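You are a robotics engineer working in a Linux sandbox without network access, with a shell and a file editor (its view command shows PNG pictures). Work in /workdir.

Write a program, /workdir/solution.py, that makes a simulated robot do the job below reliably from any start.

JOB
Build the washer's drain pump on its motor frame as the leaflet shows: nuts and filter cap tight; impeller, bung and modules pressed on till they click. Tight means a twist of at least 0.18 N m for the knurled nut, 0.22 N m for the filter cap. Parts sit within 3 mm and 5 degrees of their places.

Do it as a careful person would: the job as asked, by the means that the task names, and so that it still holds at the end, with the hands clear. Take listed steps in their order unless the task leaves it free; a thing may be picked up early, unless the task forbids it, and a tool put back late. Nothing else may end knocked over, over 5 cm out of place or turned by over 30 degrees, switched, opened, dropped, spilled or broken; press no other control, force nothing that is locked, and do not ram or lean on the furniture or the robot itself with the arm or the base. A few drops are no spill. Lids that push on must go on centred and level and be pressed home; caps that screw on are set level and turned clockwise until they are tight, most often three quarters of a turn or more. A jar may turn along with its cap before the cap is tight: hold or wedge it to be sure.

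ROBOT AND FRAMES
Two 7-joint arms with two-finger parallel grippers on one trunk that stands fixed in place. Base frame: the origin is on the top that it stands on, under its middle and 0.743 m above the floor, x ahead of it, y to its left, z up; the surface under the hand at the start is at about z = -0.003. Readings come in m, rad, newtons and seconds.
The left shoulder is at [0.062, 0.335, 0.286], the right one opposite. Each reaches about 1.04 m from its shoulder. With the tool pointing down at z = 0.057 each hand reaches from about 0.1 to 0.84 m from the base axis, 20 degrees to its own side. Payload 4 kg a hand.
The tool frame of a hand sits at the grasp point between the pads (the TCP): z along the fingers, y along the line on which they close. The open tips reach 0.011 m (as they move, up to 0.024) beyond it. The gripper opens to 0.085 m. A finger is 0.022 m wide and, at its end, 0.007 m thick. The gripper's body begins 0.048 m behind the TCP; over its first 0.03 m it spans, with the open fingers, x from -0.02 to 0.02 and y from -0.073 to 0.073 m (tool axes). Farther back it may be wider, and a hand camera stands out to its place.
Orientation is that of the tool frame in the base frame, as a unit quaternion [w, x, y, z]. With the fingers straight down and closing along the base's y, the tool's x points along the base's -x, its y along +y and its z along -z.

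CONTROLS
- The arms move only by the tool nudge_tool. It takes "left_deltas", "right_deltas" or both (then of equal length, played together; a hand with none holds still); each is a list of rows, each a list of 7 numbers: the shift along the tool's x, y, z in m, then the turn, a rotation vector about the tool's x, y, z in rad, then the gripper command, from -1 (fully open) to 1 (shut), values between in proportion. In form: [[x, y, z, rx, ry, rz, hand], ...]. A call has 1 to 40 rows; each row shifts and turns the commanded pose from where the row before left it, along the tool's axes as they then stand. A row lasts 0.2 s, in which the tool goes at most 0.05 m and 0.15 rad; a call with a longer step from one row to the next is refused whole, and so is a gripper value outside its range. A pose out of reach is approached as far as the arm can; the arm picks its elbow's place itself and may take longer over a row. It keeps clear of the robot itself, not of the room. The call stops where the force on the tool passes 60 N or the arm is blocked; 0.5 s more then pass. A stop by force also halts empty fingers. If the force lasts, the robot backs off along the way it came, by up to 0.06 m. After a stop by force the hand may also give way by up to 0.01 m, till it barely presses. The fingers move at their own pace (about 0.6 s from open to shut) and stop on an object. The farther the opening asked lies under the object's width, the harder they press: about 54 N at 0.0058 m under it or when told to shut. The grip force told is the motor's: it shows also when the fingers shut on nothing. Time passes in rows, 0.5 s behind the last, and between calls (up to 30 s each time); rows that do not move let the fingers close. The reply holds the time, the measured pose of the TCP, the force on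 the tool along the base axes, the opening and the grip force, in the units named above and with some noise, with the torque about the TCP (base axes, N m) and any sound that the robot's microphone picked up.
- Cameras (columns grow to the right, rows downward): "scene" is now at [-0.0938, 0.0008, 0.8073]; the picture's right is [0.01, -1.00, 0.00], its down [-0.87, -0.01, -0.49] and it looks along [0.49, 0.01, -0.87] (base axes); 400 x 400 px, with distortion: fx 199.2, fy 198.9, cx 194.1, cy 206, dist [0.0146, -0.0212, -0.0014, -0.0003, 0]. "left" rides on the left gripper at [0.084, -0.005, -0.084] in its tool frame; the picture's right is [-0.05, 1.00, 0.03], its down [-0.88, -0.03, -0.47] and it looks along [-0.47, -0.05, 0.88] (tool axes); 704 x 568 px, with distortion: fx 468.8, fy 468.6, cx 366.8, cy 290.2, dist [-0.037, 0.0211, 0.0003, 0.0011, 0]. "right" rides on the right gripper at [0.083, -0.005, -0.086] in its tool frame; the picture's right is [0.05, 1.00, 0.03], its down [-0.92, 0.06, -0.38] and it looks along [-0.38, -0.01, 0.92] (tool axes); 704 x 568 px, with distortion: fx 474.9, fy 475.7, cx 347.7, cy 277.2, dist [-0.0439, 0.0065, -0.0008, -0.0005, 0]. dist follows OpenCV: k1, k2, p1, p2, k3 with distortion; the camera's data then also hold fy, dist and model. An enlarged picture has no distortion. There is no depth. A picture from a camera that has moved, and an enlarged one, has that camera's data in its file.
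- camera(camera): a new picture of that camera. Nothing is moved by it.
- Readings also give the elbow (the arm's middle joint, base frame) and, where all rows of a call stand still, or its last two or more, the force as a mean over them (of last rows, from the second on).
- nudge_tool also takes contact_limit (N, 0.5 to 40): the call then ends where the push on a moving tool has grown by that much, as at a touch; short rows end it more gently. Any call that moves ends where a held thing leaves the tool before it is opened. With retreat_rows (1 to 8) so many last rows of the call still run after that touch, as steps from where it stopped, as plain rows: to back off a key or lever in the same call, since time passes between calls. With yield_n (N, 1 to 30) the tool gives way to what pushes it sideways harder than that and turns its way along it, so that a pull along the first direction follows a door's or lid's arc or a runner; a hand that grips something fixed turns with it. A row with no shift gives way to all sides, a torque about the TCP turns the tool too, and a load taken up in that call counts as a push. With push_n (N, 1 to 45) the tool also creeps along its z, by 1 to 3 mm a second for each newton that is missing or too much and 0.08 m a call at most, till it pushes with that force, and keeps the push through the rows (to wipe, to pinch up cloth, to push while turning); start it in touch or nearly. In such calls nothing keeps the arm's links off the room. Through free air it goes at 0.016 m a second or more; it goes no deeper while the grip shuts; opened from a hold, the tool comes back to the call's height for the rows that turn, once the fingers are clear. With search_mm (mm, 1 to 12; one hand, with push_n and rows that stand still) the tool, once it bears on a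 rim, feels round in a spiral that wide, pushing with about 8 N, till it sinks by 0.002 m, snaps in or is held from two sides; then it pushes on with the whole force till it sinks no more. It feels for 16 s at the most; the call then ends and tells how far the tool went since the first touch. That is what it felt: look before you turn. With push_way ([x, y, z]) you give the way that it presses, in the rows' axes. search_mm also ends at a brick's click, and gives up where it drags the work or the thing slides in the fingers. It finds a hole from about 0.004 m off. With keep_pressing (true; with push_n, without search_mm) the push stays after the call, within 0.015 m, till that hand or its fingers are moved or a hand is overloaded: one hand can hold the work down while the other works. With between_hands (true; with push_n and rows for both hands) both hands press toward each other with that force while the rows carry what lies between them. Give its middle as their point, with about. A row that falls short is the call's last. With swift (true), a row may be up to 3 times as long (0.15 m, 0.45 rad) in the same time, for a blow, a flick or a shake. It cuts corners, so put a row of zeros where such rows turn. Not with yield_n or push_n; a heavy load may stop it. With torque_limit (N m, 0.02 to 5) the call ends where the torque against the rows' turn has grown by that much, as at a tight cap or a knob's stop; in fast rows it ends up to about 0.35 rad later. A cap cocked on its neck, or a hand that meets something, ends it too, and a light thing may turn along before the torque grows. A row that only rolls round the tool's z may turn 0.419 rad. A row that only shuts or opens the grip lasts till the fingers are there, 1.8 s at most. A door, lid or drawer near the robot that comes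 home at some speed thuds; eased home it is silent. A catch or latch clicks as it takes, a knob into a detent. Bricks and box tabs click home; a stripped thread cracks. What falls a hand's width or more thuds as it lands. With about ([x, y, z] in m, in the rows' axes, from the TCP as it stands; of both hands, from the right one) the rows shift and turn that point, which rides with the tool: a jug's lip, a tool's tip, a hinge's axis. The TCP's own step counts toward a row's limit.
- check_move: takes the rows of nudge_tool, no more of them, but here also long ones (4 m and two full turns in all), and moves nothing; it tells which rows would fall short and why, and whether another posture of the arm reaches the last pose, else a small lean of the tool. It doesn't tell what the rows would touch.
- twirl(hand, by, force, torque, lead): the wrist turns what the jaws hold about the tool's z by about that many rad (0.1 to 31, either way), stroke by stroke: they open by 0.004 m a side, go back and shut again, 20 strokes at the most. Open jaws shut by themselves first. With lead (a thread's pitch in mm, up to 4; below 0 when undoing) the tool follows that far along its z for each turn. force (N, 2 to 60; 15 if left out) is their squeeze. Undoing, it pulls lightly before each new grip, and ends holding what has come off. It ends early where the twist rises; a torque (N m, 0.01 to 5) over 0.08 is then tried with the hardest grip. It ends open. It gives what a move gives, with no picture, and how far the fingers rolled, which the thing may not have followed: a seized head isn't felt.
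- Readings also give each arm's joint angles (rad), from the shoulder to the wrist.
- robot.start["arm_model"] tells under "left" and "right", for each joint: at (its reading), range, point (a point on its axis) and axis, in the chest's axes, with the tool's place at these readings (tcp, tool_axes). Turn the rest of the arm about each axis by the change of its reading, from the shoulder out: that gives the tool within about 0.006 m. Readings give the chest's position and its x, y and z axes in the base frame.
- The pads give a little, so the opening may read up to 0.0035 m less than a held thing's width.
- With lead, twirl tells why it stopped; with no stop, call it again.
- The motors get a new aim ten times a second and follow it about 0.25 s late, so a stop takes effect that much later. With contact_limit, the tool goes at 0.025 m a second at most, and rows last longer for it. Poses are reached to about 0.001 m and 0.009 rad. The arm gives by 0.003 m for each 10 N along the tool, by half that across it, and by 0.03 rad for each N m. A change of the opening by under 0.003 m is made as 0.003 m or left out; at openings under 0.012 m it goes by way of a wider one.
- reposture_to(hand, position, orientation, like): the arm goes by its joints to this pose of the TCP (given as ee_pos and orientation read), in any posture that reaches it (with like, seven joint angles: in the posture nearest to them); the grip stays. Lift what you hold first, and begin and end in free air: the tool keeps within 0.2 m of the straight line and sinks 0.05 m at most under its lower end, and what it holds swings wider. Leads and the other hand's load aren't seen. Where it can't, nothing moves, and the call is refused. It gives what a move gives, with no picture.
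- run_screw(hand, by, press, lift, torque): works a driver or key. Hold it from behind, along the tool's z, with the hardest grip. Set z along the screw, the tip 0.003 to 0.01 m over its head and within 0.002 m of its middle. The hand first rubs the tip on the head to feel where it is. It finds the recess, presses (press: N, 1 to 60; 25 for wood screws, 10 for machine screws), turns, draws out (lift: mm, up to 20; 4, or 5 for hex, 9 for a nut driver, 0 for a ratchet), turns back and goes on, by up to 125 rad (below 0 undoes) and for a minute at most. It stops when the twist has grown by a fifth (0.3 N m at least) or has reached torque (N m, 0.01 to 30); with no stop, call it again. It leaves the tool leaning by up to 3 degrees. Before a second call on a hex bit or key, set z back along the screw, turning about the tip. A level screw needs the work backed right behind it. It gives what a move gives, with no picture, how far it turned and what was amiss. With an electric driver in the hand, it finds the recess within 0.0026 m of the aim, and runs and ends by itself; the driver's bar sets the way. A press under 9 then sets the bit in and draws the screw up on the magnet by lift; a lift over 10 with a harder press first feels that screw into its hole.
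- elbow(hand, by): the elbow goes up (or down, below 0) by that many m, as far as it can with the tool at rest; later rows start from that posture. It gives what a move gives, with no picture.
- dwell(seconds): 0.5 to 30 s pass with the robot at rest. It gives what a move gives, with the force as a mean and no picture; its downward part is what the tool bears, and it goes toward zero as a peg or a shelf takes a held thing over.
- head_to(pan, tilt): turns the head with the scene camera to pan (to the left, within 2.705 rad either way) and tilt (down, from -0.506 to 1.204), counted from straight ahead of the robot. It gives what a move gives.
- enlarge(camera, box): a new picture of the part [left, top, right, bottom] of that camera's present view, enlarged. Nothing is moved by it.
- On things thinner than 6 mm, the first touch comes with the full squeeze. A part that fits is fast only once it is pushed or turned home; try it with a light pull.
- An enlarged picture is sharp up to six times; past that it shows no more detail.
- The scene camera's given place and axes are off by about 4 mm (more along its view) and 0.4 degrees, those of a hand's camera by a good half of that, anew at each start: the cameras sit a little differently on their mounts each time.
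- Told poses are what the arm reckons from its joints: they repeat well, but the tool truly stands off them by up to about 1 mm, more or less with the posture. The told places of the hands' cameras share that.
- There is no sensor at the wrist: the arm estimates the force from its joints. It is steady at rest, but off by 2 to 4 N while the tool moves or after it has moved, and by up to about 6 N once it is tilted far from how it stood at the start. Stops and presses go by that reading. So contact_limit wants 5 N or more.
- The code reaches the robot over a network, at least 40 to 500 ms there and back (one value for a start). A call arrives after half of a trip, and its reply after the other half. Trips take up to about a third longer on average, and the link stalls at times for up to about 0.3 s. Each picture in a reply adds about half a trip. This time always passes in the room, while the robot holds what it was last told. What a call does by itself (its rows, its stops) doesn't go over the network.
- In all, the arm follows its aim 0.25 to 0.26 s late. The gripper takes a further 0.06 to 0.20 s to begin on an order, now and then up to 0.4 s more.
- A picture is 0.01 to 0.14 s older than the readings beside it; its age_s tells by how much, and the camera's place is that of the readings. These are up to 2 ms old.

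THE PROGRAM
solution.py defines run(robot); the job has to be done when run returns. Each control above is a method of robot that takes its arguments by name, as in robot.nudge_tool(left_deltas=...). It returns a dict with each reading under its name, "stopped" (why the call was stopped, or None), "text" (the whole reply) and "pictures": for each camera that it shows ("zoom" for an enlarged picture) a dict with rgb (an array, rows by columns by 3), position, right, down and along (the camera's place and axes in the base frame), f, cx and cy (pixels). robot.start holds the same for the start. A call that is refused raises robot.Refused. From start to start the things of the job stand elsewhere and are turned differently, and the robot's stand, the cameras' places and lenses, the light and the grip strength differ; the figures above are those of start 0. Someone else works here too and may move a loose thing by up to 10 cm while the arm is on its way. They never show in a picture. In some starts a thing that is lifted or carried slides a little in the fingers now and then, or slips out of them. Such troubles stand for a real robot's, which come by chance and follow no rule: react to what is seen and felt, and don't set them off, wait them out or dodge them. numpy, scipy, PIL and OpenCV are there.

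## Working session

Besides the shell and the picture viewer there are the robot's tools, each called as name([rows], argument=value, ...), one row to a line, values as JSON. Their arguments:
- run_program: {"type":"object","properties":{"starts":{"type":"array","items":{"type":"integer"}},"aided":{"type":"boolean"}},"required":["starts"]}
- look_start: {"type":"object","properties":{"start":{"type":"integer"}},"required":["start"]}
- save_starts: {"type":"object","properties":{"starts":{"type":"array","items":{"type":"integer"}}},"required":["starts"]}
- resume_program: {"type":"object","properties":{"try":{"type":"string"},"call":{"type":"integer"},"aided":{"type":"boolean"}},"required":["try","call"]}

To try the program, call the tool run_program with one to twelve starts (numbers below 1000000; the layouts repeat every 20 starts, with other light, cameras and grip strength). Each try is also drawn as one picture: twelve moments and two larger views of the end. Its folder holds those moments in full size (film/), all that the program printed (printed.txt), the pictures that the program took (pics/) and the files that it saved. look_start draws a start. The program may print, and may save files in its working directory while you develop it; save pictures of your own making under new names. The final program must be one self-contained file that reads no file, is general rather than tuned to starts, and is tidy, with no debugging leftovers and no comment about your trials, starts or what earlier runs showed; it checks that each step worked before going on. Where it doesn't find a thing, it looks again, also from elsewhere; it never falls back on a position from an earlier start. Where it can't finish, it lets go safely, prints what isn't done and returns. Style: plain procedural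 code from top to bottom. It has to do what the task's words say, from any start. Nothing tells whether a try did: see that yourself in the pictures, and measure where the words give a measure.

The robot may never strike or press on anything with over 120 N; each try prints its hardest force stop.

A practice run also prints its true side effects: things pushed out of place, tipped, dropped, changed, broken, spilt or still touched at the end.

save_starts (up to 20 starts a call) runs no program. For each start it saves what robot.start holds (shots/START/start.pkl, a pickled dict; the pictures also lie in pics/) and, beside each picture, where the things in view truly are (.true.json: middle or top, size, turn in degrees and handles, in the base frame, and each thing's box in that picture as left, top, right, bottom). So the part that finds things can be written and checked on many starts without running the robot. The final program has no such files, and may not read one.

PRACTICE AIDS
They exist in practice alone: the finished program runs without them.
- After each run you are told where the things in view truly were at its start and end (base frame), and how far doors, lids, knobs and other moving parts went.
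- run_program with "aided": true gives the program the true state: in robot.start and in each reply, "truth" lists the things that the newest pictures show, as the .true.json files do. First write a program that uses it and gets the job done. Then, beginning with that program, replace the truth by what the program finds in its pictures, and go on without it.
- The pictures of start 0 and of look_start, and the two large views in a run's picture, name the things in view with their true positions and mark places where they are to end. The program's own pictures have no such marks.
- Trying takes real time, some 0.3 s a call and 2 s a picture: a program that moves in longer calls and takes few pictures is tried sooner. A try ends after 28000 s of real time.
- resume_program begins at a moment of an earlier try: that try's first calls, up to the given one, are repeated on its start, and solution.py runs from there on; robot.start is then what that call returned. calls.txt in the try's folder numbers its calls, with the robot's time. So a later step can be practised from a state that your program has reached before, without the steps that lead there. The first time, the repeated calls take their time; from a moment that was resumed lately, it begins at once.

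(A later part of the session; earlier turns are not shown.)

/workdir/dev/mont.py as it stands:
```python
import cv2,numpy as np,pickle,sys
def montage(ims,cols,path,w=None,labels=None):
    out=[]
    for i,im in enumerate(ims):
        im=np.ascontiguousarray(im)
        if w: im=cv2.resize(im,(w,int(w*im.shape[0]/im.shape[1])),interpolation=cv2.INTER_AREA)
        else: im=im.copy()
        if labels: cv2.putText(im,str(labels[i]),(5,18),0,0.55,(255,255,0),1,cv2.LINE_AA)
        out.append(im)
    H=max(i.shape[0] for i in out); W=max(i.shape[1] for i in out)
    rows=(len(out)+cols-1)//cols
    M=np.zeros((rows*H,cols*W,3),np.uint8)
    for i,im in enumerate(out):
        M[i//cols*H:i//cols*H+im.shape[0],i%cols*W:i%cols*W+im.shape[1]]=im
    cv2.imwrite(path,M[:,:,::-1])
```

```bash
cd /workdir && cat src/90_fit.py; cat dev/lib.py dev/ed.py dev/ov.sh dev/n.sh dev/show.py res
```

```text
# ---------------------------------------------------------------- fitting a part

def frame_shift(hand):
    """How the frame stands off its mapped pose for this hand's camera in the arm's present posture."""
    covers = things()[len(SHAPES["frame"]):]
    if arms[hand]["hold"]:
        covers += shape_of(arms[hand]["hold"]["part"]["kind"], tool(hand) @ arms[hand]["hold"]["pose"])
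    frame = arms[hand]["frame"]
    where, support = fit([look(hand)], shape_of("frame"), frame, [0.7 * MM, 0.7 * MM, 0.1 * MM, 0.001, 0.001, 0.003], covers)
    note("frame %.2f" % support, (where[:3, 3] - frame[:3, 3]) / MM)
    return (where if support > 0.4 else frame) @ inverse(world["frame"])


def clicked(reply):
    return any(sound in str(reply.get("heard")) for sound in ("snap", "click"))


def push(hand, force, **options):
    """Press straight down. Returns the reply."""
    reply = follow(hand, [aim(hand)] * 8, push_n=force, push_way=(-aim(hand)[2, :3]).tolist(), **options)
    note("push", force, options, reading(hand, "wrist_force"), extra(reply))
    return reply


def click_home(hand):
    """Press harder and harder. Returns whether a click was heard."""
    for force in (14, 24, 34, 45):
        reply = push(hand, force)
        if clicked(reply) or reply["stopped"]:
            break
    return clicked(reply)


def upright(hand, held, goal, period):
    """The tool's pose that brings the held part to the goal with the least turn that its symmetry allows."""
    twist = yaw_of(inverse(goal) @ tool(hand) @ held)
    return goal @ spin((twist - (wrap(twist, 2 * np.pi * period) if period else 0)) * Z) @ inverse(held)


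def circles(target, radius, high, low, turns):
    """Poses that wind round the target from one height over it to another, and end in the middle."""
    offsets = np.tile(circle(radius, 0, 9), (turns, 1)) + np.linspace(high, low, 9 * turns)[:, None] * Z
    return [pose(offset) @ target for offset in offsets] + [raised(target, low)] * 2


def lower_ring(hand, target, depth):
    """Work a rubber ring down in small circles, as it catches on every edge. Returns whether it is home."""
    kind = arms[hand]["hold"]["part"]["kind"]
    seat = target @ arms[hand]["hold"]["pose"]
    if kind == "gasket":
        # On the collar's rim the grip eases, so that the ring gets round.
        move(hand, raised(target, depth - 0.003))
        grip(hand, width_of(kind) - 2.5 * MM)
        cruise(hand, circles(target, 2.5 * MM, depth - 0.004, 0, 4))
        return True
    cruise(hand, circles(target, MM, depth, depth - 0.006, 3))
    note("tip", (tool(hand)[:3, 3] - target[:3, 3] - depth * Z) / MM, reading(hand, "wrist_force"))
    if (tool(hand) @ check_hold(hand))[2, 2] < np.cos(0.13):
        return False
    cruise(hand, circles(target, MM, depth - 0.006, -MM, 4))
    note("lowered", (tool(hand)[:3, 3] - target[:3, 3]) / MM, reading(hand, "wrist_force"))
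    # The seal grips the shaft by now and would take the rotor along if it were drawn back.
    return kind == "seal" or gap(tool(hand) @ check_hold(hand), seat)[0] < 0.003


def lower(hand, target, depth):
    """Lower the held part by that depth onto its pins, feeling for them if need be. Returns whether it is home."""
    kind, held = arms[hand]["hold"]["part"]["kind"], arms[hand]["hold"]["pose"]
    slack = depth - 0.7 * MM if kind in CLICKS else (2.5 + 1.4 * THREADS[kind][0]) * MM if kind in THREADS else 1.8 * MM
    move(hand, raised(target, depth + 0.008))
    move(hand, raised(target, depth + 0.003))
    if kind in SQUEEZES:
        return lower_ring(hand, target, depth)
    home = clicked(move(hand, raised(target, -0.003), stride=0.003, contact_limit=8))
    note("lowered", (tool(hand)[:3, 3] - target[:3, 3]) / MM, reading(hand, "wrist_force"), state["reply"]["stopped"] is not None, state["reply"].get("heard"))
    if tool(hand)[2, 3] - target[2, 3] > min(slack, 0.0065):
        home = clicked(push(hand, 12, search_mm=3))
        note("searched", (tool(hand)[:3, 3] - target[:3, 3]) / MM, "tilt %.1f" % np.degrees(gap(tool(hand), target)[1]), ((tool(hand) - target) @ held)[:3, 3] / MM)
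        # Feeling round leaves the tool leaning, so it is set straight about the part's foot.
        home = clicked(move(hand, pose(((tool(hand) - target) @ held)[:3, 3]) @ target)) or home
    miss = inverse(target @ held) @ tool(hand) @ check_hold(hand)
    if miss[2, 3] > slack or length(miss[:2, 3]) > 0.005:
        return False
    return home or kind not in CLICKS or click_home(hand)


def insert(hand, goal, depth):
    """Take the held part over its pins and leave it at the goal, that depth under their tips."""
    kind = arms[hand]["hold"]["part"]["kind"]
    travel(hand, raised(goal @ inverse(arms[hand]["hold"]["pose"]), depth + 0.016))
    for _ in range(3):
        held = check_hold(hand)
        target = upright(hand, held, frame_shift(hand) @ goal, KINDS[kind]["period"])
        if gap(tool(hand), target)[1] > 0.3:
            raise Trouble(f"the {kind} has turned in the fingers")
        if lower(hand, target, depth):
            note("end", (tool(hand)[:3, 3] - target[:3, 3]) / MM)
            return release(hand, target @ held)
        move(hand, raised(tool(hand), target[2, 3] + depth + 0.014 - tool(hand)[2, 3]), stride=0.008)
    arms[hand]["hold"]["part"]["examined"] = False
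    raise Trouble(f"the {kind} does not go on")


def stand_over(part, height, opening):
    """Bring a hand, opened that wide, over a part on its pins. Returns it and its pose with the tips at that height."""
    maps, options = obstacles(part), []
    targets = [downward(apply(part["seat"], (height + tip_reach(opening)) * Z), side * np.pi / 12) for side in range(24)]
    for hand in HANDS:
        points = hand_points(hand, opening)
        options += [(effort(hand, raised(target, 0.005), maps, points) + np.dot(gap(tool(hand), target), (0.3, 0.005)),
                     hand, target) for target in targets]
    _, hand, target = min(options, key=lambda option: option[0])
    park(other(hand))
    travel(hand, raised(target, 0.04), min(opening + 0.03, OPEN))
    target = frame_shift(hand) @ target
    follow(hand, [raised(target, 0.03)] * 4, opening)
    return hand, target


def press_seal(part):
    """Press the seal down the shaft with the finger tips, twisting it to and fro so that it does not stick.
    Returns the hand and whether the seal got down."""
    opening = 13.5 * MM * world["scale"]
    hand, target = stand_over(part, 11 * MM * world["scale"], opening)
    move(hand, raised(target, -0.003), stride=0.003, contact_limit=8)
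    note("touched", (tool(hand)[:3, 3] - target[:3, 3]) / MM, reading(hand, "wrist_force"), np.degrees(yaw_of(target)))
    for force in (16, 20, 25, 30, 35):
        level = raised(target, aim(hand)[2, 3] - target[2, 3])
        follow(hand, [level @ spin(0.5 * np.sin(phase) * Z) for phase in np.linspace(0, 6 * np.pi, 31)], push_n=force)
        miss = (tool(hand) - target)[:3, 3]
        note("pressed", miss / MM, reading(hand, "wrist_force"), state["reply"]["stopped"])
        if miss[2] < MM:
            break
    move(hand, raised(tool(hand), 0.025 - miss[2]), stride=0.005)
    move(hand, raised(target, HOVER), 0.06)
    return hand, length(miss) < 0.004


def screw_tight(part):
    """Turn down a nut or the cap that rests on its thread. Returns the hand and whether it came tight."""
    kind = part["kind"]
    pitch, torque = THREADS[kind]
    height, opening = (GRIPS[kind][1] - GRIPS[kind][2]) * MM * world["scale"], width_of(kind) + 0.008
    hand, target = stand_over(part, height + tip_reach(width_of(kind)) - tip_reach(opening), opening)
    for _ in range(8):
        move(hand, target, stride=0.004, contact_limit=8)
        stopped = call("twirl", hand=hand, by=13, force=30, torque=torque, lead=pitch)["stopped"]
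        note("twirl", (tool(hand)[:3, 3] - target[:3, 3]) / MM, extra(state["reply"]))
        reckon_aim(hand, True)
        target = target @ spin(yaw_of(inverse(target) @ tool(hand)) * Z)
        if stopped:
            break
    grip(hand, width_of(kind) + 0.012)
    move(hand, raised(aim(hand), HOVER), stride=0.015)
    return hand, "rose to the torque" in str(stopped)


def height_seen(hand, part):
    """How high over its seat the hand's camera shows the part on its pins; infinite if it does not."""
    kind, seat = part["kind"], frame_shift(hand) @ part["seat"]
    poses = [raised(seat, height) @ spin(yaw * Z) for height in np.arange(0, part["depth"] + 0.004, 0.004)
             for yaw in (np.arange(0, np.pi, 0.2) if kind == "cap" else [0])]
    view = look(hand, corners(shape_of(kind, poses[0]) + shape_of(kind, poses[-1])), 0.008)
    where, score = locate(view, kind, poses, 0.003, things(part))
    ray = where[:3, 3] - view["eye"][:3, 3]
    miss = where[:3, 3] - seat[:3, 3]
    miss -= ray * (miss[:2] @ ray[:2]) / (ray[:2] @ ray[:2] + 0.01 * ray @ ray)
    note("pic seat", kind, "%.2f" % score, miss / MM, "%.2f" % length(unit(ray)[:2]))
    return miss[2] if score > 0.45 and length(miss[:2]) < 0.003 and length(unit(ray)[:2]) > 0.3 else np.inf


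def check_seat(hand, part):
    """See, from more sides if in doubt, how high over its seat the part is, and note its pose."""
    height = height_seen(hand, part) if hand else np.inf
    for side in (0.5, -0.5, 1):
        if height > SEATED:
            hand = visit(apply(part["seat"], 2 * middle_of(part["kind"])),
                         side * np.pi + np.array([0, 0.5, -0.5]), (-0.15, 0), (0.17, 0.22))
            height = min(height, height_seen(hand, part) if hand else np.inf)
    part["pose"] = part["seat"] if height <= SEATED else raised(part["seat"], height) if height < 1 else None
    return height


def bring(part):
    """Take a part from wherever it lies and put it on its pins. Returns the hand that did."""
    kind = part["kind"]
    for _ in range(5):
        if not part["examined"]:
            examine(part)
        step = plan(part, raised(part["seat"], part["short"]))
        if "shove" in step:
            note("== plan shove", kind, step["hand"], "%.2f" % step["cost"], (step["goal"] - part["pose"])[:2, 3], step["shove"][0][:3, 2])
            shove(part, step["hand"], *step["shove"])
            continue
        note("== plan", kind, step["hand"], "%.2f" % step["cost"], "lean %.0f" % np.degrees(np.arcsin((part["pose"] @ step["grasp"])[2, 0])), "halfway" * ("halfway" in step))
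        take(part, step["hand"], step["grasp"])
        part["barred"] = []
        if "halfway" not in step:
            insert(step["hand"], step["goal"], part["depth"] - part["short"])
            return step["hand"]
        set_down(step["hand"], step["goal"])
    raise Trouble(f"no grasp takes the {kind} to its seat")


def fit_part(part):
    """Fit a part, going on from wherever it is now, and check that it sits."""
    kind, seat, hand = part["kind"], part["seat"], None
    if part["pose"] is None:
        find_again(part)
    miss = apply(part["pose"] - seat, middle_of(kind))
    if length(miss[:2]) > 0.003 or kind not in ("seal", *THREADS) and (miss[2] > SEATED or abs(part["pose"][2, 2]) < 0.995):
        hand = bring(part)
    hand, firm = screw_tight(part) if kind in THREADS else press_seal(part) if kind == "seal" else (hand, True)
    if check_seat(hand, part) > SEATED or not firm:
        part["last"] = seat[:3, 3]
        raise Trouble(f"the {kind} is not firmly in its seat")
    part["fitted"] = True


def persist(tries, step, *arguments):
    """Do a step, and after a trouble do it anew with empty hands."""
    for tries_left in range(tries)[::-1]:
        try:
            for hand in HANDS:
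                let_go(hand)
            return step(*arguments)
        except Trouble as trouble:
            note("!!!! TROUBLE", trouble)
            if not tries_left:
                raise


# The leaflet's steps. Per part, in mm on the frame: its seat, the height at which it meets its
# pins, and the height at which the fingers leave it.
STEPS = [
    ("rotor", (0, 0, 24), 42, 24),
    ("coil", (29.7, 0, 24), 54, 24), ("coil", (-29.7, 0, 24), 54, 24),
    ("plate", (0, 0, 56), 101.5, 56),
    ("gasket", (0, 0, 64), 80, 64), ("seal", (0, 0, 64), 88, 74),
    ("impeller", (0, 0, 78), 88, 78),
    ("housing", (0, 0, 72), 101.5, 72),
    ("buffer", (66, 0, 78), 101.5, 78), ("buffer", (-66, 0, 78), 101.5, 78),
    ("nut", (66, 0, 87), 101.5, 92), ("nut", (-66, 0, 87), 101.5, 92),
    ("filter", (0, 0, 100.3), 134, 100.3),
    ("cap", (0, 0, 121), 146, 128),
    ("capacitor", (40, -55, 20), 30, 20), ("cut-out", (-40, -55, 20), 30, 20), ("bung", (0, -45, 92.5), 101.5, 92.5),
]


def run(robot):
    wake(robot)
    try:
        if not resumed():
            parts[:] = [dict(kind=step[0], pose=None, last=0.4 * X, barred=[], examined=False, fitted=False) for step in STEPS]
            persist(3, survey)
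        size = world["scale"] * MM
        for part, (kind, place, entry, left_at) in zip(parts, STEPS):
            if part["fitted"]: continue
            checkpoint()
            part.update(seat=world["frame"] @ pose(size * np.multiply(place, (world["blue side"], 1, 1))),
                        depth=size * (entry - place[2]), short=size * (left_at - place[2]))
            persist(10, fit_part, part)
    except Trouble as trouble:
        print(f"Gave up, as {trouble}. Not fitted:", ", ".join(part["kind"] for part in parts if not part["fitted"]))
    for hand in HANDS:
        try:
            persist(3, park, hand)
        except Trouble as trouble:
            print(f"The {hand} hand is not parked, as {trouble}.")
            grip(hand, OPEN)import sys,pickle,json,os,re,glob,time
sys.path.insert(0,'/workdir/dev')
from mont import montage
from truth import truth,KIND
for _f in sorted(glob.glob('/workdir/src/*.py')): exec(compile(open(_f).read(),_f,'exec'))
np.set_printoptions(precision=3,suppress=True,linewidth=200)
cv2.setNumThreads(1)
def overlay(v,shape,covers=[],sp=1e-3,gamma=0.75,k=1,im=None,col=(0,255,0)):
    if im is None:
        im=(((v['rgb']/255.)**gamma)*255).astype(np.uint8)
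        im=cv2.resize(im,None,fx=k,fy=k,interpolation=cv2.INTER_CUBIC)
    if not shape: return im
    pts,n,o=edges_of(v,shape,list(covers),sp)
    for p,oo in zip(project(v,pts),o):
        p=(p+0.5)*k-0.5
        cv2.circle(im,(int(p[0]*16),int(p[1]*16)),10,col if oo else (255,0,255),-1,cv2.LINE_AA,4)
    return im
SCALE=[0.992,0.937,0.981,0.93,0.943,0.962,0.943,0.93,0.968,0.93,0.981,0.975,0.987,0.956,0.956,0.981,0.968,0.93,0.924,0.943]
def note(*a): print(*a)
def readlog(run,pics=True):
    f=open(f'/workdir/runs/{run}/log.pkl','rb'); out=[]
    while True:
        try: out.append(pickle.load(f))
        except Exception: return out
def unpack(r): return dict(r,pictures={k:dict(p,rgb=cv2.imdecode(p['rgb'],1)) for k,p in r.get('pictures',{}).items()})
class Replay:
    class Refused(Exception): pass
    def __init__(s,run,at=0): s.log=readlog(run); s.start=unpack(s.log[0][2]); s.i=at
    def __getattr__(s,n):
        def f(**k):
            s.i+=1
            if s.i>=len(s.log) or s.log[s.i][0]!=n: raise SystemExit(f'replay diverged at {s.i}: {n}')
            r=s.log[s.i][2]
            if isinstance(r,str): raise s.Refused(r)
            return unpack(r)
        return f
def view_at(L,n):
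    name,k,r=L[n]; h=k['camera']; state['reply']=[x[2] for x in L[:n] if isinstance(x[2],dict) and 'time_s' in x[2]][-1]
    class R:
        Refused=Exception
        def enlarge(s,**k): return unpack(r)
    state['robot']=R(); return look(h)
def load_ck(run,k):
    w,a,p,st,n=pickle.load(open(f'/workdir/runs/{run}/ck{k:02d}.pkl','rb')); world.update(w); arms.update(a); parts[:]=p; state.update(st); return n
def part_of(kind): return [p for p in parts if p['kind']==kind][0]
def sub(f,a,b):
    import glob
    f=glob.glob('/workdir/src/'+f+'*')[0]; s=open(f).read(); assert s.count(a)>=1,(f,a); open(f,'w').write(s.replace(a,b))
def setfn(f,name,new):
    import glob,re
    f=glob.glob('/workdir/src/'+f+'*')[0]; s=open(f).read(); a=s.index('def '+name+'('); m=re.search(r'\n\n\n',s[a:]); b=a+m.start() if m else len(s)
    open(f,'w').write(s[:a]+new.strip('\n')+s[b:] if new else s[:a]+s[b+3:])
#!/bin/bash
# overview of troubles in a batch
for d in /workdir/runs/$1_*; do echo "## $(basename $d) $(tail -1 $d/notes.txt | cut -c1-14) $(cat $d/printed.txt | tail -1 | cut -c1-90)"; grep -E '!!!!|@@@@|REFUSED|check_move|blocked at|leant|askew' $d/notes.txt | grep -v -E "on purpose|left the tool" | sed 's/  */ /g; s/\[ /[/g; s/ \]/]/g; s/ [0-9]*s\]/]/; s/!!!! TROUBLE\( the\)*/!/; s/ out of the fingers//; s/@@@@ DROP \([a-z-]*\).*/@\1/; s/askew \(0...\).*/askew \1/' | cut -c1-${2:-80} | tr '\n' ' '; echo; done
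#!/bin/bash
# n.sh run from to
awk -v a=$2 -v b=$3 '{n=substr($1,2)+0; if(n>=a&&n<=b)print}' /workdir/runs/$1/notes.txt | grep -v CHECKP | sed 's/  */ /g; s/\[ /[/g; s/ \]/]/g; s/ [0-9]*s\]/]/' | cut -c1-${4:-130}
import sys; sys.path.insert(0,'/workdir/dev')
from mont import montage
import cv2,glob,numpy as np,pickle,functools,re
@functools.cache
def log(run):
    f=open(f'/workdir/runs/{run}/log.pkl','rb'); out=[]
    while True:
        try: out.append(pickle.load(f))
        except Exception: return out
run=sys.argv[1]; w=int(sys.argv[2]); ns=sys.argv[3:]
ims=[]
for n in ns:
    r=run
    if ':' in n: r,n=n.split(':'); r=run.split('_')[0]+'_start'+r if '_' not in r else r
    m=re.search(r"^_RESUME='(.*)'",open(f'/workdir/runs/{r}/solution.py').read(),re.M)
    off=pickle.load(open(m[1],'rb'))[-1] if m else 0
    p=list(log(r)[int(n)-off][2]['pictures'].values())[0]
    ims.append(np.uint8((cv2.imdecode(p['rgb'],1)/255.)**0.75*255))
montage(ims,min(len(ims),1600//w),'/workdir/tmp/a.png',w,ns)
#!/bin/bash
# res run width : notes + montage of 'pic' notes
cd /workdir; dev/n.sh $1 0 9999 ${3:-140}; python dev/show.py $1 $2 $(grep pic runs/$1/notes.txt | sed 's/\[//; s/ .*//') && echo ok
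```

```bash
cd /workdir && dev/ov.sh 031 60 | cut -c1-1500
```

```text
## 031_start0 [118 223s] !!! Gave up, as neither hand gets at the rotor. Not fitted: rotor, coil, coil, plate, gasket, 
[103] @rotor [107] ! rotor slipped [118] ! neither hand gets at the rotor [118] ! neither hand gets at the rotor [118] ! neither hand gets at the rotor [118] ! neither hand gets at the rotor [118] ! neither hand gets at the rotor [118] ! neither hand gets at the rotor [118] ! neither hand gets at the rotor [118] ! neither hand gets at the rotor 
## 031_start1 [424 771s] !!! Gave up, as the plate is not between the fingers. Not fitted: plate, gasket, seal, impelle
[105] @rotor [109] ! rotor slipped [204] @coil [208] ! coil slipped [288] @coil [292] ! coil slipped [342] @plate [346] ! plate slipped [361] ! plate is not between the fingers [370] ! plate is not between the fingers [379] ! plate is not between the fingers [388] ! plate is not between the fingers [397] ! plate is not between the fingers [406] ! plate is not between the fingers [415] ! plate is not between the fingers [424] ! plate is not between the fingers 
## 031_start11 [751 1415s] !! Gave up, as neither hand gets at the buffer. Not fitted: buffer, nut, nut, filter, cap, ca
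[106] @rotor [110] ! rotor slipped [187] @coil [191] ! coil slipped [202] askew 0.96 [249] @coil [253] ! coil slipped [300] ! plate is not where it was [324] @plate [328] ! plate slipped [412] @gasket [420] ! gasket slipped [474] @seal [478] ! seal slipped [562] @impeller [566] ! impeller slipped [613] ! housing is not where it was [633] @housing [637] ! housing slipped [682] @buffer [686] ! buffer slipped [741] @buffer [745] ! buffer slipped [751] ! neither hand gets at the buffer [751] ! neither hand gets at the buffer [751] ! neither hand gets at the buffer [751] ! neither hand gets at the buffer [751] ! neither hand gets at the buffer [751] ! neither hand gets at the buffer [751] ! neither hand gets at the buffer [751] ! neither hand gets at the buffer 
## 031_start2 [527 1412s] !! Gave up, as neither hand gets at the coil. Not fitted: coil, plate, gasket, seal, impeller
[104] @rotor [108] ! rotor slipped [207] @coil [211] ! coil slipped [337] ! no grasp takes the coil to its seat [369] ! coil is not where it was [477] @coil [481] ! coil slipped [497] ! coil is not where it was [511] ! coil is not where it was [527] ! neither hand gets at the coil [527] ! neither hand gets at the coil [527] ! neither hand gets at the coil [527] ! neither hand gets at the coil [527] ! neither hand gets at the coil [527] ! neither hand gets at the coil 
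## 031_start4 [429 717s] !!! Gave up, as the plate is not between the fingers. Not fitted: plate, gasket, seal, impelle
[105] @rotor [109] ! rotor slipped [182] @coil [186] ! coil slipped [286] @coil [290] ! coil slipped [344] @plate [348] ! plate slipped [366] ! plate is not between the fingers [375] ! plate is not between the fingers [384] ! plate is not between the fingers [393] ! plate is not between the fingers [402] ! plate is not between the fingers [411] ! plate is not between the fingers [420] ! plate is not between the fingers [429] ! plate is not between the fingers 
## 031_start5 [1614 3734s] ! Gave up, as no grasp takes the impeller to its seat. Not fitted: impeller, housing, buffer
[106] @rotor [110] ! rotor slipped [169] ! rotor is not where it was [219] ! rotor slipped [314] @coil [318] ! coil slipped [375] @coil [379] ! coil slipped [480] @plate [484] ! plate slipped [530] @gasket [547] ! gasket is not where it was [593] ! seal is not between the fingers [598] ! seal is not where it was [626] @seal [631] ! seal slipped [693] @impeller [697] ! impeller slipped [831] ! no grasp takes the impeller to its seat [945] ! no grasp takes the impeller to its seat [1059] ! no grasp takes the impeller to its seat [1169] ! no grasp takes the impeller to its seat [1279] ! no grasp takes the impeller to its seat [1394] ! no grasp takes the impeller to its seat [1504] ! no grasp takes the impeller to its seat [1614] ! no grasp takes the impeller to its seat 
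## 031_start6 [427 736s] !!! Gave up, as the plate is not where it was. Not fitted: plate, gasket, seal, impeller, hous
[104] @rotor [108] ! rotor slipped [202] @coil [206] ! coil slipped [290] @coil [294] ! coil slipped [351] @plate [355] ! plate slipped [369] blocked at [0.69 0.09 5.05] [370] ! fingers met something on the way to the plate [379] ! plate is not between the fingers [388] ! plate is not between the fingers [397] ! plate is not between the fingers [406] ! plate is not between the fingers [415] ! plate is not between the fingers [424] ! plate is not between the fingers [427] ! plate is not where it was 
## 031_start9 [1533 3106s] s Gave up, as the impeller does not go on. Not fitted: impeller, housing, buffer, buffer, nu
[106] @rotor [110] ! rotor slipped [177] ! coil is not where it was [234] @coil [238] ! coil slipped [293] @coil [297] ! coil slipped [379] @plate [383] ! plate slipped [430] @gasket [434] ! gasket slipped [485] @seal [489] ! seal slipped [614] ! no grasp takes the seal to its seat [736] ! no grasp takes the seal to its seat [839] @impeller [843] ! impeller slipped [1014] ! impeller does not go on [1091] ! impeller does not go on [1162] ! impeller does not go on [1235] ! impeller does not go on [1310] ! impeller does not go on [1381] ! impeller does not go on [1452] ! impeller does not go on [1527] ! impeller does not go on 
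```

```bash
cd /workdir && dev/n.sh 031_start1 335 400; python dev/show.py 031_start1 500 $(grep -E "gripped|sight" runs/031_start1/notes.txt | sed 's/\[//; s/ .*//' | awk '$1>345 && $1<385')
```

```text
[337] gripped 36.4 of 36.5, 44 N, 0.82 [0.43 0.04 0.4] [-0.02 -0.08 -0.04]
[339] kept 0.80/0.82
[342] @@@@ DROP plate [0.5 0.18 0.15] None
[343] !!!! TROUBLE dropped on purpose
[344] kept 0.03/0.82
[344] slip 0.04 0.04 [-0.07 -0.07 0.72] [-0.06 -0.36 -0.13] gap 0.67
[346] !!!! TROUBLE the plate slipped out of the fingers
[352] found plate [0.55 0.24 0.01] 0.74 up 1.0
[352] found plate [0.55 0.24 0.01] 0.74 up 1.0
[352] == plan plate left 0.00 lean 1 
[355] sight plate left 0.70 [0.84 0.57 -5.29] [1.9 0.81 0.25]
[359] gripped 26.5 of 36.5, 0 N, 0.74 [0.19 0.33 0.08] [-0.05 -0.07 0.]
[361] !!!! TROUBLE the plate is not between the fingers
[361] == plan plate left 0.00 lean -0 
[364] sight plate left 0.70 [0.02 0.22 -0.01] [-0. -0.04 -0.]
[368] gripped 26.5 of 36.5, 0 N, 0.74 [-0.14 0.09 0.26] [-0.06 0.42 -0.13]
[370] !!!! TROUBLE the plate is not between the fingers
[370] == plan plate left 0.00 lean -0 
[373] sight plate left 0.69 [-0.14 -0.16 -0.] [0.03 0.02 -0.]
[377] gripped 26.5 of 36.5, 0 N, 0.73 [-0.33 -0.24 -0.15] [-0.03 -0.02 0.15]
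[379] !!!! TROUBLE the plate is not between the fingers
[379] == plan plate left 0.00 lean -0 
[382] sight plate left 0.70 [-0.09 -0.05 -0.11] [-0.03 0.01 0.01]
[386] gripped 26.5 of 36.5, 0 N, 0.73 [-0.31 0.15 0.05] [0.06 0.3 -0.19]
[388] !!!! TROUBLE the plate is not between the fingers
[388] == plan plate left 0.00 lean -0 
[391] sight plate left 0.69 [0.1 0.09 0.07] [0.02 -0.04 -0.02]
[395] gripped 26.5 of 36.5, 0 N, 0.73 [-0.18 -0.13 0.22] [-0.16 0.13 -0.08]
[397] !!!! TROUBLE the plate is not between the fingers
[397] == plan plate left 0.00 lean -0 
[400] sight plate left 0.70 [0.15 0.13 0.07] [0.01 -0. 0.01]
```

View /workdir/tmp/a.png

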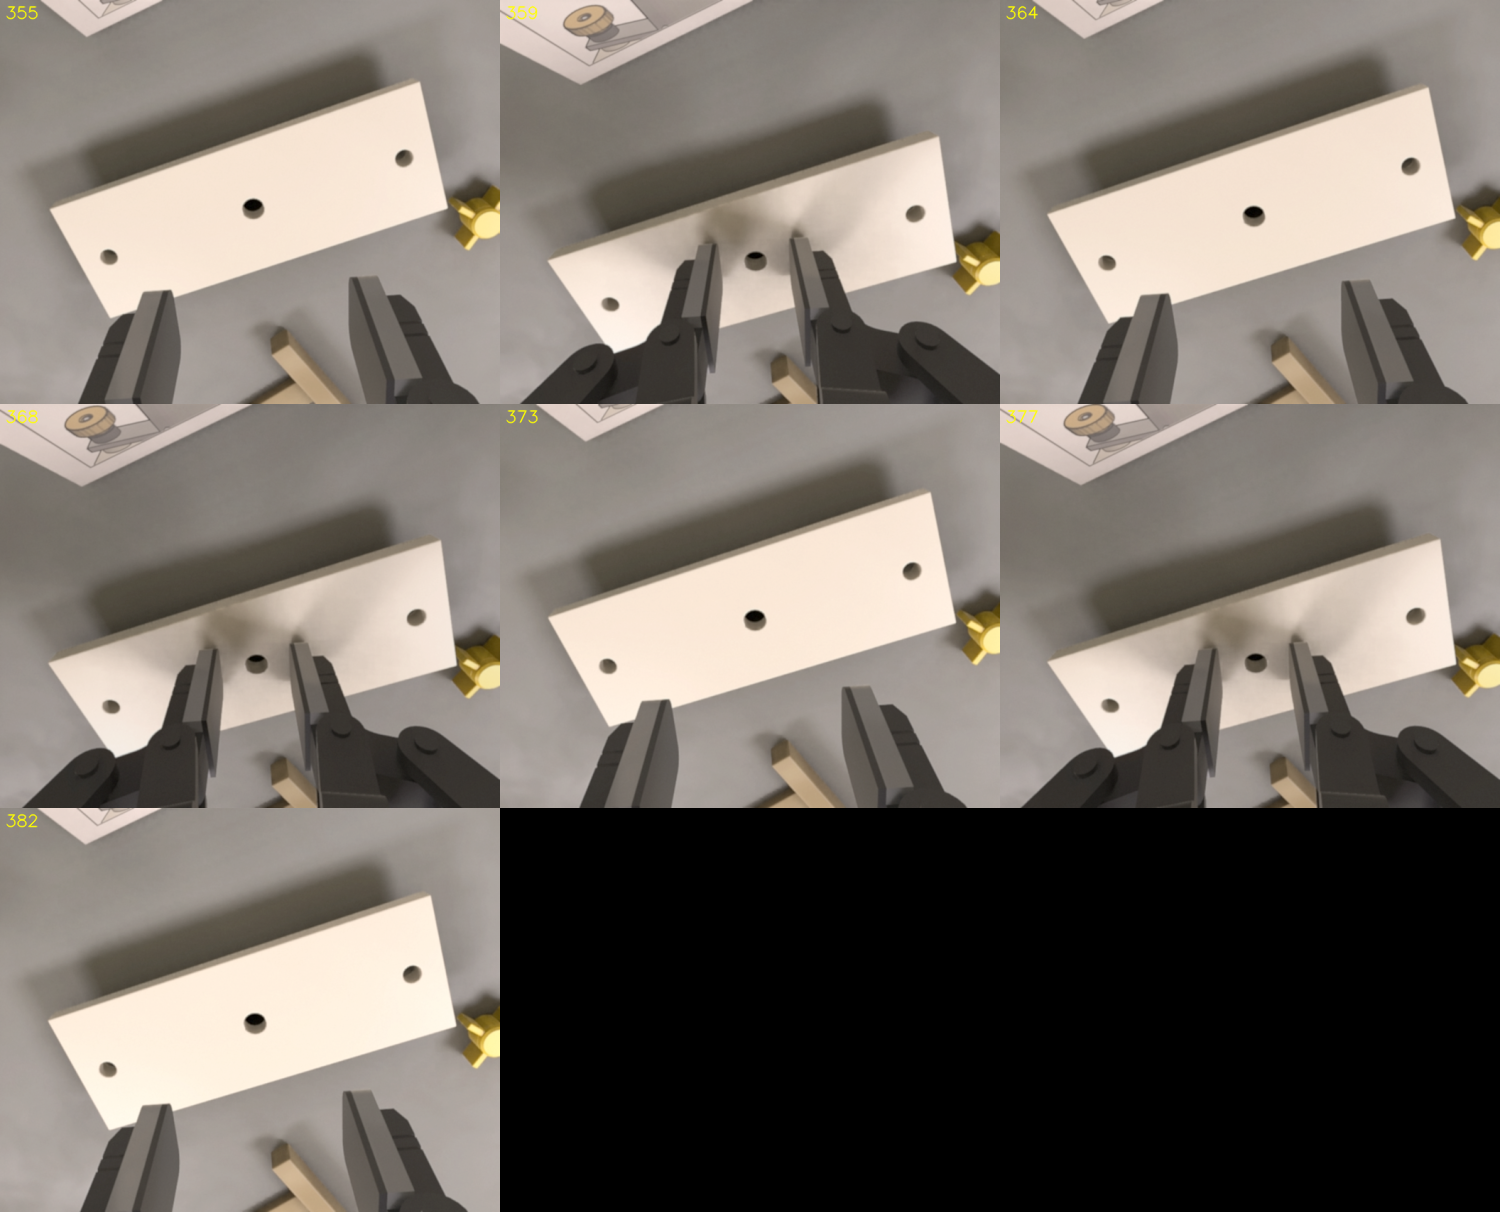

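```bash
cd /workdir && dev/n.sh 031_start4 344 366; dev/n.sh 031_start6 351 379; dev/n.sh 031_start0 103 118|head; dev/n.sh 031_start11 741 751|head -12; dev/n.sh 031_start2 477 527 | head -40
```

```text
[344] @@@@ DROP plate [0.45 0.15 0.15] None
[345] !!!! TROUBLE dropped on purpose
[346] kept 0.12/0.86
[346] slip 0.11 0.16 [0.12 -0.11 0.25] [-0.99 -2.76 0.79] gap 2.63
[348] !!!! TROUBLE the plate slipped out of the fingers
[357] found plate [0.42 0.22 0.01] 0.72 up 1.0
[357] found plate [0.42 0.22 0.01] 0.72 up 1.0
[357] == plan plate left 0.29 lean 2 
[360] sight plate left 0.77 [-0.68 -1.6 -2.69] [-1.29 0.61 -0.06]
[364] gripped 26.7 of 36.6, 0 N, 0.72 [-0.23 0.05 -0.18] [-0.86 0.24 0.03]
[366] !!!! TROUBLE the plate is not between the fingers
[366] == plan plate left 0.29 lean 0 
[351] @@@@ DROP plate [0.41 0.33 0.12] None
[352] !!!! TROUBLE dropped on purpose
[353] kept 0.05/0.79
[353] slip 0.05 0.06 [-0.01 -0. 0.3] [0.03 3.76 -0.85] gap 4.83
[355] !!!! TROUBLE the plate slipped out of the fingers
[361] found plate [0.46 0.33 0.01] 0.35 up 1.0
[361] found plate [0.46 0.33 0.01] 0.35 up 1.0
[364] found plate [0.44 0.33 0.01] 0.49 up 1.0
[364] found plate [0.44 0.33 0.01] 0.49 up 1.0
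[364] == plan plate left 0.00 lean -8 
[367] sight plate left 0.51 [-1.36 2.44 -1.86] [14.29 -7.36 -0.14]
[369] blocked at [0.69 0.09 5.05]
[370] !!!! TROUBLE the fingers met something on the way to the plate
[370] == plan plate left 0.00 lean 6 
[373] sight plate left 0.43 [1.92 -1.48 -1.67] [-0.13 0.41 -0.13]
[377] gripped 26.7 of 36.6, 0 N, 0.33 [-0.22 0.15 0.59] [0.35 0.03 0.06]
[379] !!!! TROUBLE the plate is not between the fingers
[379] == plan plate left 0.00 lean 6 
[103] @@@@ DROP rotor [0.5 -0.01 0.15] thud
[104] !!!! TROUBLE dropped on purpose
[105] kept 0.07/0.91
[105] slip 0.33 0.35 [-0.65 -0.25 -0.73] [0.95 7.51 -0.08] gap 6.86
[107] !!!! TROUBLE the rotor slipped out of the fingers
[115] found rotor [0.35 -0.01 -0.] 0.28 up 1.0
[115] found rotor [0.35 -0.04 0.01] 0.46 up -0.0
[118] pic stances rotor [0.1 0.06 0.18] up -0.0
[118] !!!! TROUBLE neither hand gets at the rotor
[118] !!!! TROUBLE neither hand gets at the rotor
[741] @@@@ DROP buffer [0.43 0.14 0.18] thud
[742] !!!! TROUBLE dropped on purpose
[743] kept 0.23/0.97
[743] slip 0.25 0.25 [-0.06 -0.04 -0.2] [-0.02 5.9 0.01] gap 0.42
[745] !!!! TROUBLE the buffer slipped out of the fingers
[751] found buffer [0.11 0.29 -0.] 0.32 up 1.0
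[751] found buffer [0.11 0.29 0.01] 0.46 up 0.0
[751] !!!! TROUBLE neither hand gets at the buffer
[751] !!!! TROUBLE neither hand gets at the buffer
[751] !!!! TROUBLE neither hand gets at the buffer
[751] !!!! TROUBLE neither hand gets at the buffer
[751] !!!! TROUBLE neither hand gets at the buffer
[477] @@@@ DROP coil [0.44 0.1 0.15] None
[478] !!!! TROUBLE dropped on purpose
[479] kept 0.14/0.97
[479] slip 0.21 0.47 [0.28 0.01 1.02] [0.33 -31.31 0.26] gap 6.09
[481] !!!! TROUBLE the coil slipped out of the fingers
[489] found coil [0.38 0.06 -0.] 0.53 up 1.0
[489] found coil [0.38 0.06 -0.] 0.53 up 1.0
[493] pic stances coil [0.46 0.37 0.51] up 1.0
[497] sight coil left 0.38 [-10.12 -6.46 -0.] [0. 0.01 -3.91]
[497] !!!! TROUBLE the coil is not where it was
[503] found coil [0.38 0.06 -0.] 0.59 up 1.0
[503] found coil [0.38 0.07 -0.] 0.59 up 1.0
[507] pic stances coil [0.4 0.39 0.45] up 1.0
[511] sight coil left 0.37 [1.69 7.84 0.] [-0.01 0. -5.75]
[511] !!!! TROUBLE the coil is not where it was
[517] found coil [0.38 0.06 -0.] 0.56 up 1.0
[517] found coil [0.37 0.06 0.01] 0.49 up 0.0
[520] pic stances coil [0.41 0.39 0.45] up 0.0
[524] sight coil left 0.53 [-1.09 -8.88 0.] [0.01 0. -1.65]
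[524] pic foot coil -0.02 1.00
[527] sight coil left 0.44 [3.84 -4.92 0.] [0.02 -0.01 1.27]
[527] pic foot coil 0.27 0.00
[527] !!!! TROUBLE neither hand gets at the coil
[527] !!!! TROUBLE neither hand gets at the coil
[527] !!!! TROUBLE neither hand gets at the coil
[527] !!!! TROUBLE neither hand gets at the coil
[527] !!!! TROUBLE neither hand gets at the coil
[527] !!!! TROUBLE neither hand gets at the coil
```

```bash
cd /workdir && python dev/show.py 031_start4 400 4:360 6:367 6:373 0:115 0:118 11:751 2:493 2:524 2>&1 | tail -3
```

```text
(no output)
```

View /workdir/tmp/a.png

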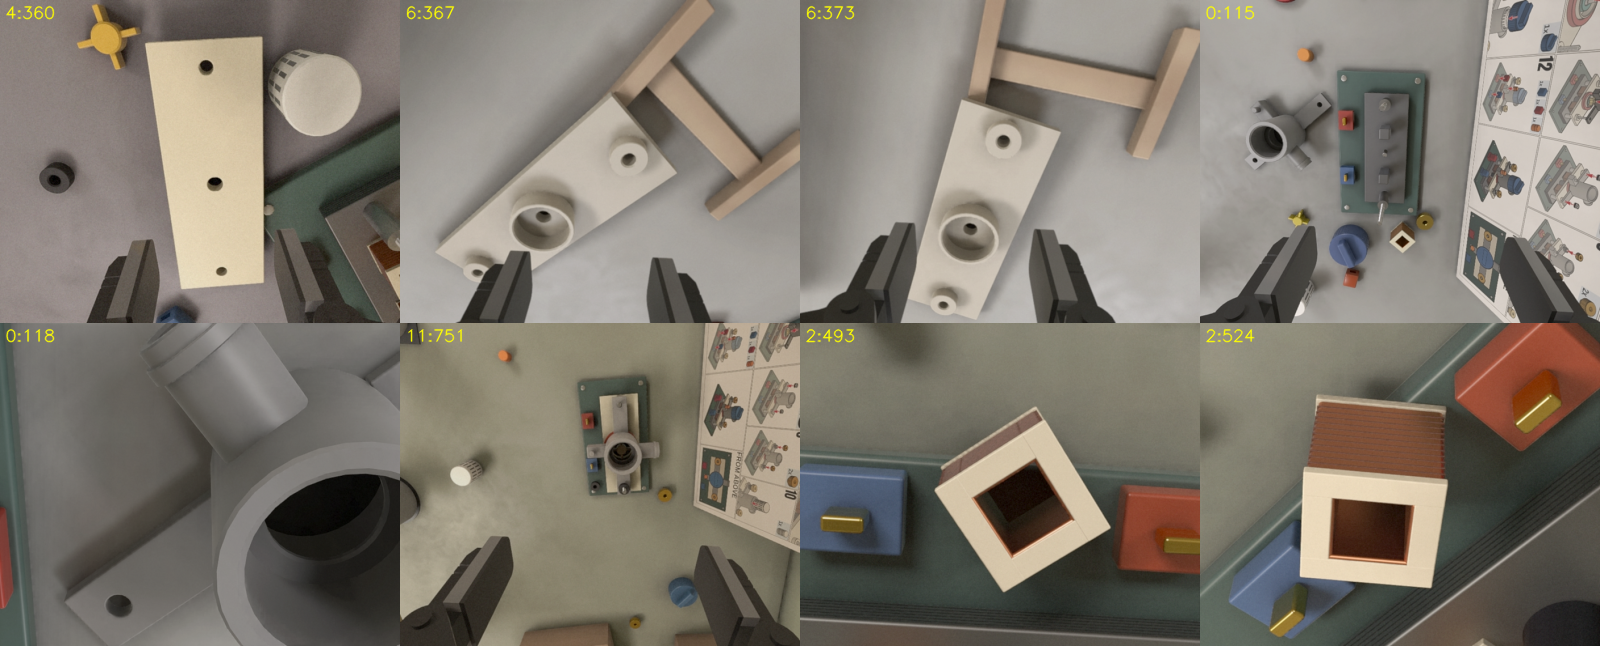

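```bash
cd /workdir && dev/n.sh 031_start5 693 800 110 | grep -v -E "kept|frame" | head -50; echo; dev/n.sh 031_start9 485 580 110 | grep -v -E "kept|frame" | head -30
```

```text
[693] @@@@ DROP impeller [0.5 -0.02 0.14] None
[694] !!!! TROUBLE dropped on purpose
[695] slip 0.21 0.22 [0.09 -0.42 -9.94] [0.08 4.67 0.3] gap 0.53
[697] !!!! TROUBLE the impeller slipped out of the fingers
[703] found impeller [0.52 0.03 -0.01] 0.96 up 1.0
[708] pic stances impeller [0.91 0.91 0.98 0.11] up 1.0
[711] sight impeller left 0.95 [0.1 0.08 0.] [0.02 -0.01 -0.15]
[711] pic foot impeller 1.25 0.00
[711] == plan shove impeller right 0.08 [-0.03 0.03] [0. 0. -1.]
[717] sight impeller right 0.90 [0.09 -0.64 0.] [0.01 -0. -0.45]
[720] shoved None [0.45 -1.64 -0.71]
[731] found impeller [0.51 0.05 -0.01] 0.89 up 1.0
[734] pic stances impeller [0.93 0.93 0.95 0.33] up 1.0
[737] sight impeller left 0.95 [0.36 0.35 0.] [0.02 -0.02 0.02]
[737] pic foot impeller 1.22 0.00
[737] == plan shove impeller right 0.08 [0.03 -0.03] [0. 0. -1.]
[743] sight impeller right 0.89 [0.22 -1.59 0.] [0.01 -0. -0.43]
[746] shoved None [-0.03 -1.74 -0.11]
[757] found impeller [0.53 0.04 -0.01] 0.93 up 1.0
[760] pic stances impeller [0.91 0.91 0.95 0.29] up 1.0
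[763] sight impeller left 0.94 [0.38 0.28 0.] [0.01 -0.03 -0.12]
[763] pic foot impeller 1.19 0.00
[763] == plan shove impeller right 0.08 [-0.03 0.03] [0. 0. -1.]
[769] sight impeller right 0.88 [0.02 -0.75 0.01] [-0. -0. -0.47]
[772] shoved None [0.31 -1.1 0.29]
[783] found impeller [0.51 0.06 -0.01] 0.90 up 1.0
[786] pic stances impeller [0.93 0.93 0.98 0.29] up 1.0
[789] sight impeller left 0.96 [0.73 0.45 0.] [0.01 -0.02 -0.01]
[789] pic foot impeller 1.27 0.00
[789] == plan shove impeller left 0.08 [0.01 0.04] [0. 0. -1.]
[793] sight impeller left 0.91 [-0.06 0.26 0.01] [-0.02 -0.01 0.1]
[796] shoved None [-0. -0.32 -0.01]

[485] @@@@ DROP seal [0.47 0.06 0.12] None
[486] !!!! TROUBLE dropped on purpose
[487] slip 0.40 0.41 [0.18 -0.22 -9.52] [0. -1.02 -0.01] gap 0.08
[489] !!!! TROUBLE the seal slipped out of the fingers
[497] found seal [0.39 0.11 -0.01] 0.39 up 1.0
[497] found seal [0.4 0.11 0.] 0.85 up 0.0
[500] pic stances seal [0.98 0.38 0.98] up 0.0
[500] == plan seal right 0.01 lean 10 halfway
[506] sight seal right 0.98 [0.25 -0.61 0.] [-0.01 -0.02 -0.06]
[510] gripped 19.2 of 20.6, 12 N, 0.98 [-0.12 -0.06 0.43] [-0.03 -0.26 -0.]
[521] == plan shove seal right 0.08 [-0.04 0.02] [0. 0. -1.]
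[526] sight seal right 0.98 [0.45 0.03 0.] [0.02 0. -0.01]
[529] shoved None [0.02 0.12 -0.16]
[540] found seal [0.19 0.05 -0.01] 0.43 up 1.0
[540] found seal [0.19 0.05 0.] 0.90 up 0.0
[543] pic stances seal [0.98 0.26 0.98] up 0.0
[543] == plan shove seal right 0.08 [-0.01 -0.04] [0. 0. -1.]
[545] untwist left [-1.86 0.66 -1.44 1.43 0.29 1.78 2.01]
[546] now [-1.1 0.29 -0.02 1.45 -0.18 1.75 2.65]
[550] sight seal right 0.98 [0.25 -0.15 0.01] [0.03 0. -0.09]
[553] shoved None [0.58 -0.78 0.24]
[564] found seal [0.18 0.01 -0.01] 0.52 up 1.0
[564] found seal [0.18 0.01 0.] 0.94 up -0.0
[568] pic stances seal [0.99 0.29 0.99] up -0.0
[568] == plan shove seal right 0.08 [0.01 0.04] [0. 0. -1.]
[575] sight seal right 0.98 [0.32 -0.02 0.] [0. -0. 0.]
[578] shoved None [0.68 -0.81 0.24]
```

```bash
cd /workdir && dev/n.sh 031_start9 839 1030 110 | grep -v -E "kept|frame|push" | head -60; echo;  dev/n.sh 031_start2 207 290 110 | grep -v -E "kept|frame" | head -30
```

```text
[839] @@@@ DROP impeller [0.43 0.02 0.13] None
[840] !!!! TROUBLE dropped on purpose
[841] slip 0.10 0.11 [-0.04 -0.01 0.43] [0.04 -0.02 0.04] gap 2.84
[843] !!!! TROUBLE the impeller slipped out of the fingers
[849] found impeller [0.37 -0.12 -0.01] 0.49 up 1.0
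[849] found impeller [0.37 -0.11 0.] 0.60 up 0.0
[854] pic stances impeller [0.8 0.4 0.37 0.81] up 0.0
[857] sight impeller right 0.85 [-0. -0.1 0.] [-0. -0. 0.08]
[857] pic foot impeller 0.17 0.00
[860] sight impeller right 0.87 [0.4 -0.21 -0.] [0.02 -0.02 -0.09]
[860] pic foot impeller -0.03 0.00
[860] == plan shove impeller right 0.08 [-0.03 -0.02] [0. 0. -1.]
[864] sight impeller right 0.85 [-0.41 -0.06 0.] [0. -0.03 0.11]
[867] shoved None [-0.35 0.27 -0.06]
[876] found impeller [0.35 -0.13 -0.01] 0.36 up 1.0
[876] found impeller [0.35 -0.14 0.] 0.63 up 0.0
[879] pic stances impeller [0.81 0.34 0.33 0.86] up 0.0
[882] sight impeller right 0.91 [0.35 -0.03 -0.01] [0.02 -0.03 0.04]
[882] pic foot impeller 0.25 0.00
[885] sight impeller right 0.92 [-0.7 -0.06 -0.] [0. 0. 0.11]
[885] pic foot impeller 0.03 0.00
[885] == plan shove impeller left 0.08 [0.02 -0.03] [0. 0. -1.]
[891] sight impeller left 0.86 [0.58 -0.2 0.] [0.01 0.01 0.01]
[894] shoved None [0.8 0.27 -0.76]
[905] found impeller [0.37 -0.16 -0.01] 0.38 up 1.0
[905] found impeller [0.37 -0.17 0.] 0.63 up 0.0
[908] pic stances impeller [0.82 0.32 0.34 0.83] up 0.0
[911] sight impeller right 0.91 [0.5 0.16 -0.01] [0.01 -0.02 0.04]
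[911] pic foot impeller 0.22 0.00
[914] sight impeller right 0.91 [-0.55 -0.36 -0.] [-0. -0. 0.06]
[914] pic foot impeller 0.03 0.00
[914] == plan shove impeller left 0.08 [0.02 -0.03] [0. 0. -1.]
[920] sight impeller left 0.86 [0.33 0.33 0.] [-0. 0. 0.11]
[923] shoved None [1.37 0.4 0.24]
[934] found impeller [0.39 -0.2 -0.01] 0.35 up 1.0
[934] found impeller [0.38 -0.2 0.] 0.63 up 0.0
[937] pic stances impeller [0.81 0.36 0.29 0.86] up 0.0
[940] sight impeller right 0.89 [0.33 -0.1 -0.] [0.02 -0.02 0.11]
[940] pic foot impeller 0.23 0.00
[943] sight impeller right 0.91 [-0.21 -0.08 -0.] [0. -0. 0.14]
[943] pic foot impeller 0.03 0.00
[943] == plan impeller left 0.00 lean -0 halfway
[949] sight impeller left 0.89 [0.01 0.23 0.] [0. 0. 0.05]
[953] gripped 22.1 of 21.9, 37 N, 0.78 [-0.02 0.04 -0.03] [-0.34 0.11 -0.06]
[964] == plan impeller right 0.59 lean 50 
[971] sight impeller right 0.80 [0.08 0.59 0.] [-0. -0.01 -0.12]
[975] gripped 22.3 of 21.9, 39 N, 0.89 [-0.41 -0.58 0.28] [-0.02 -0.25 -0.03]
[986] lowered [0.49 -0.25 3.63] [-1.3 1.6 0.5] True None
[997] lowered [-0.05 -0.37 3.9] [-0.9 0.7 2.6] True None
[1008] lowered [0.08 0.02 3.88] [0.6 1.8 2.8] True None
[1014] !!!! TROUBLE the impeller does not go on
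[1030] pic stances impeller [0.87 0.42 0.4 0.87] up 0.0

[207] @@@@ DROP coil [0.39 0.16 0.15] None
[208] !!!! TROUBLE dropped on purpose
[209] slip 0.23 0.24 [0.17 -0.07 -12.05] [0.39 -10.76 0.18] gap 4.92
[211] !!!! TROUBLE the coil slipped out of the fingers
[219] found coil [0.31 0.23 -0.] 0.74 up 1.0
[219] found coil [0.32 0.22 0.01] 0.80 up 0.0
[222] pic stances coil [0.59 0.97 0.59] up 0.0
[225] sight coil left 0.98 [-0.29 -0.18 -0.01] [0.07 0.06 -0.01]
[225] pic foot coil 0.99 1.00
[225] == plan shove coil right 0.14 [0.07 0.02] [0. 0. -1.]
[231] sight coil right 0.92 [0.34 -0.11 -0.02] [-0.06 -0.02 -0.16]
[234] shoved None [-0.28 -0.44 -0.72]
[245] found coil [0.37 0.24 -0.] 0.70 up 1.0
[245] found coil [0.38 0.23 0.01] 0.87 up -0.0
[248] pic stances coil [0.57 0.97 0.6] up -0.0
[251] sight coil left 0.66 [-0.67 0.76 -0.01] [0.07 -0.06 -0.06]
[251] pic foot coil 0.96 1.00
[251] == plan shove coil left 0.08 [-0. -0.04] [-0.25 0.01 -0.97]
[255] sight coil left 0.91 [0.38 -1.45 -0.03] [0.07 0.19 -0.04]
[258] shoved None [0.45 -1.2 0.41]
[267] found coil [0.37 0.2 -0.] 0.69 up 1.0
[267] found coil [0.38 0.2 0.01] 0.75 up 0.0
[270] pic stances coil [0.57 0.98 0.57] up 0.0
[273] sight coil left 0.98 [-0.44 0.04 -0.01] [0.07 0.09 -0.02]
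[273] pic foot coil 1.03 1.00
[273] == plan shove coil right 0.08 [0.03 0.03] [0. 0. -1.]
[279] sight coil right 0.96 [0.4 -1. -0.01] [-0.12 0.08 -0.07]
[282] shoved None [0.17 -1.95 -0.42]
```

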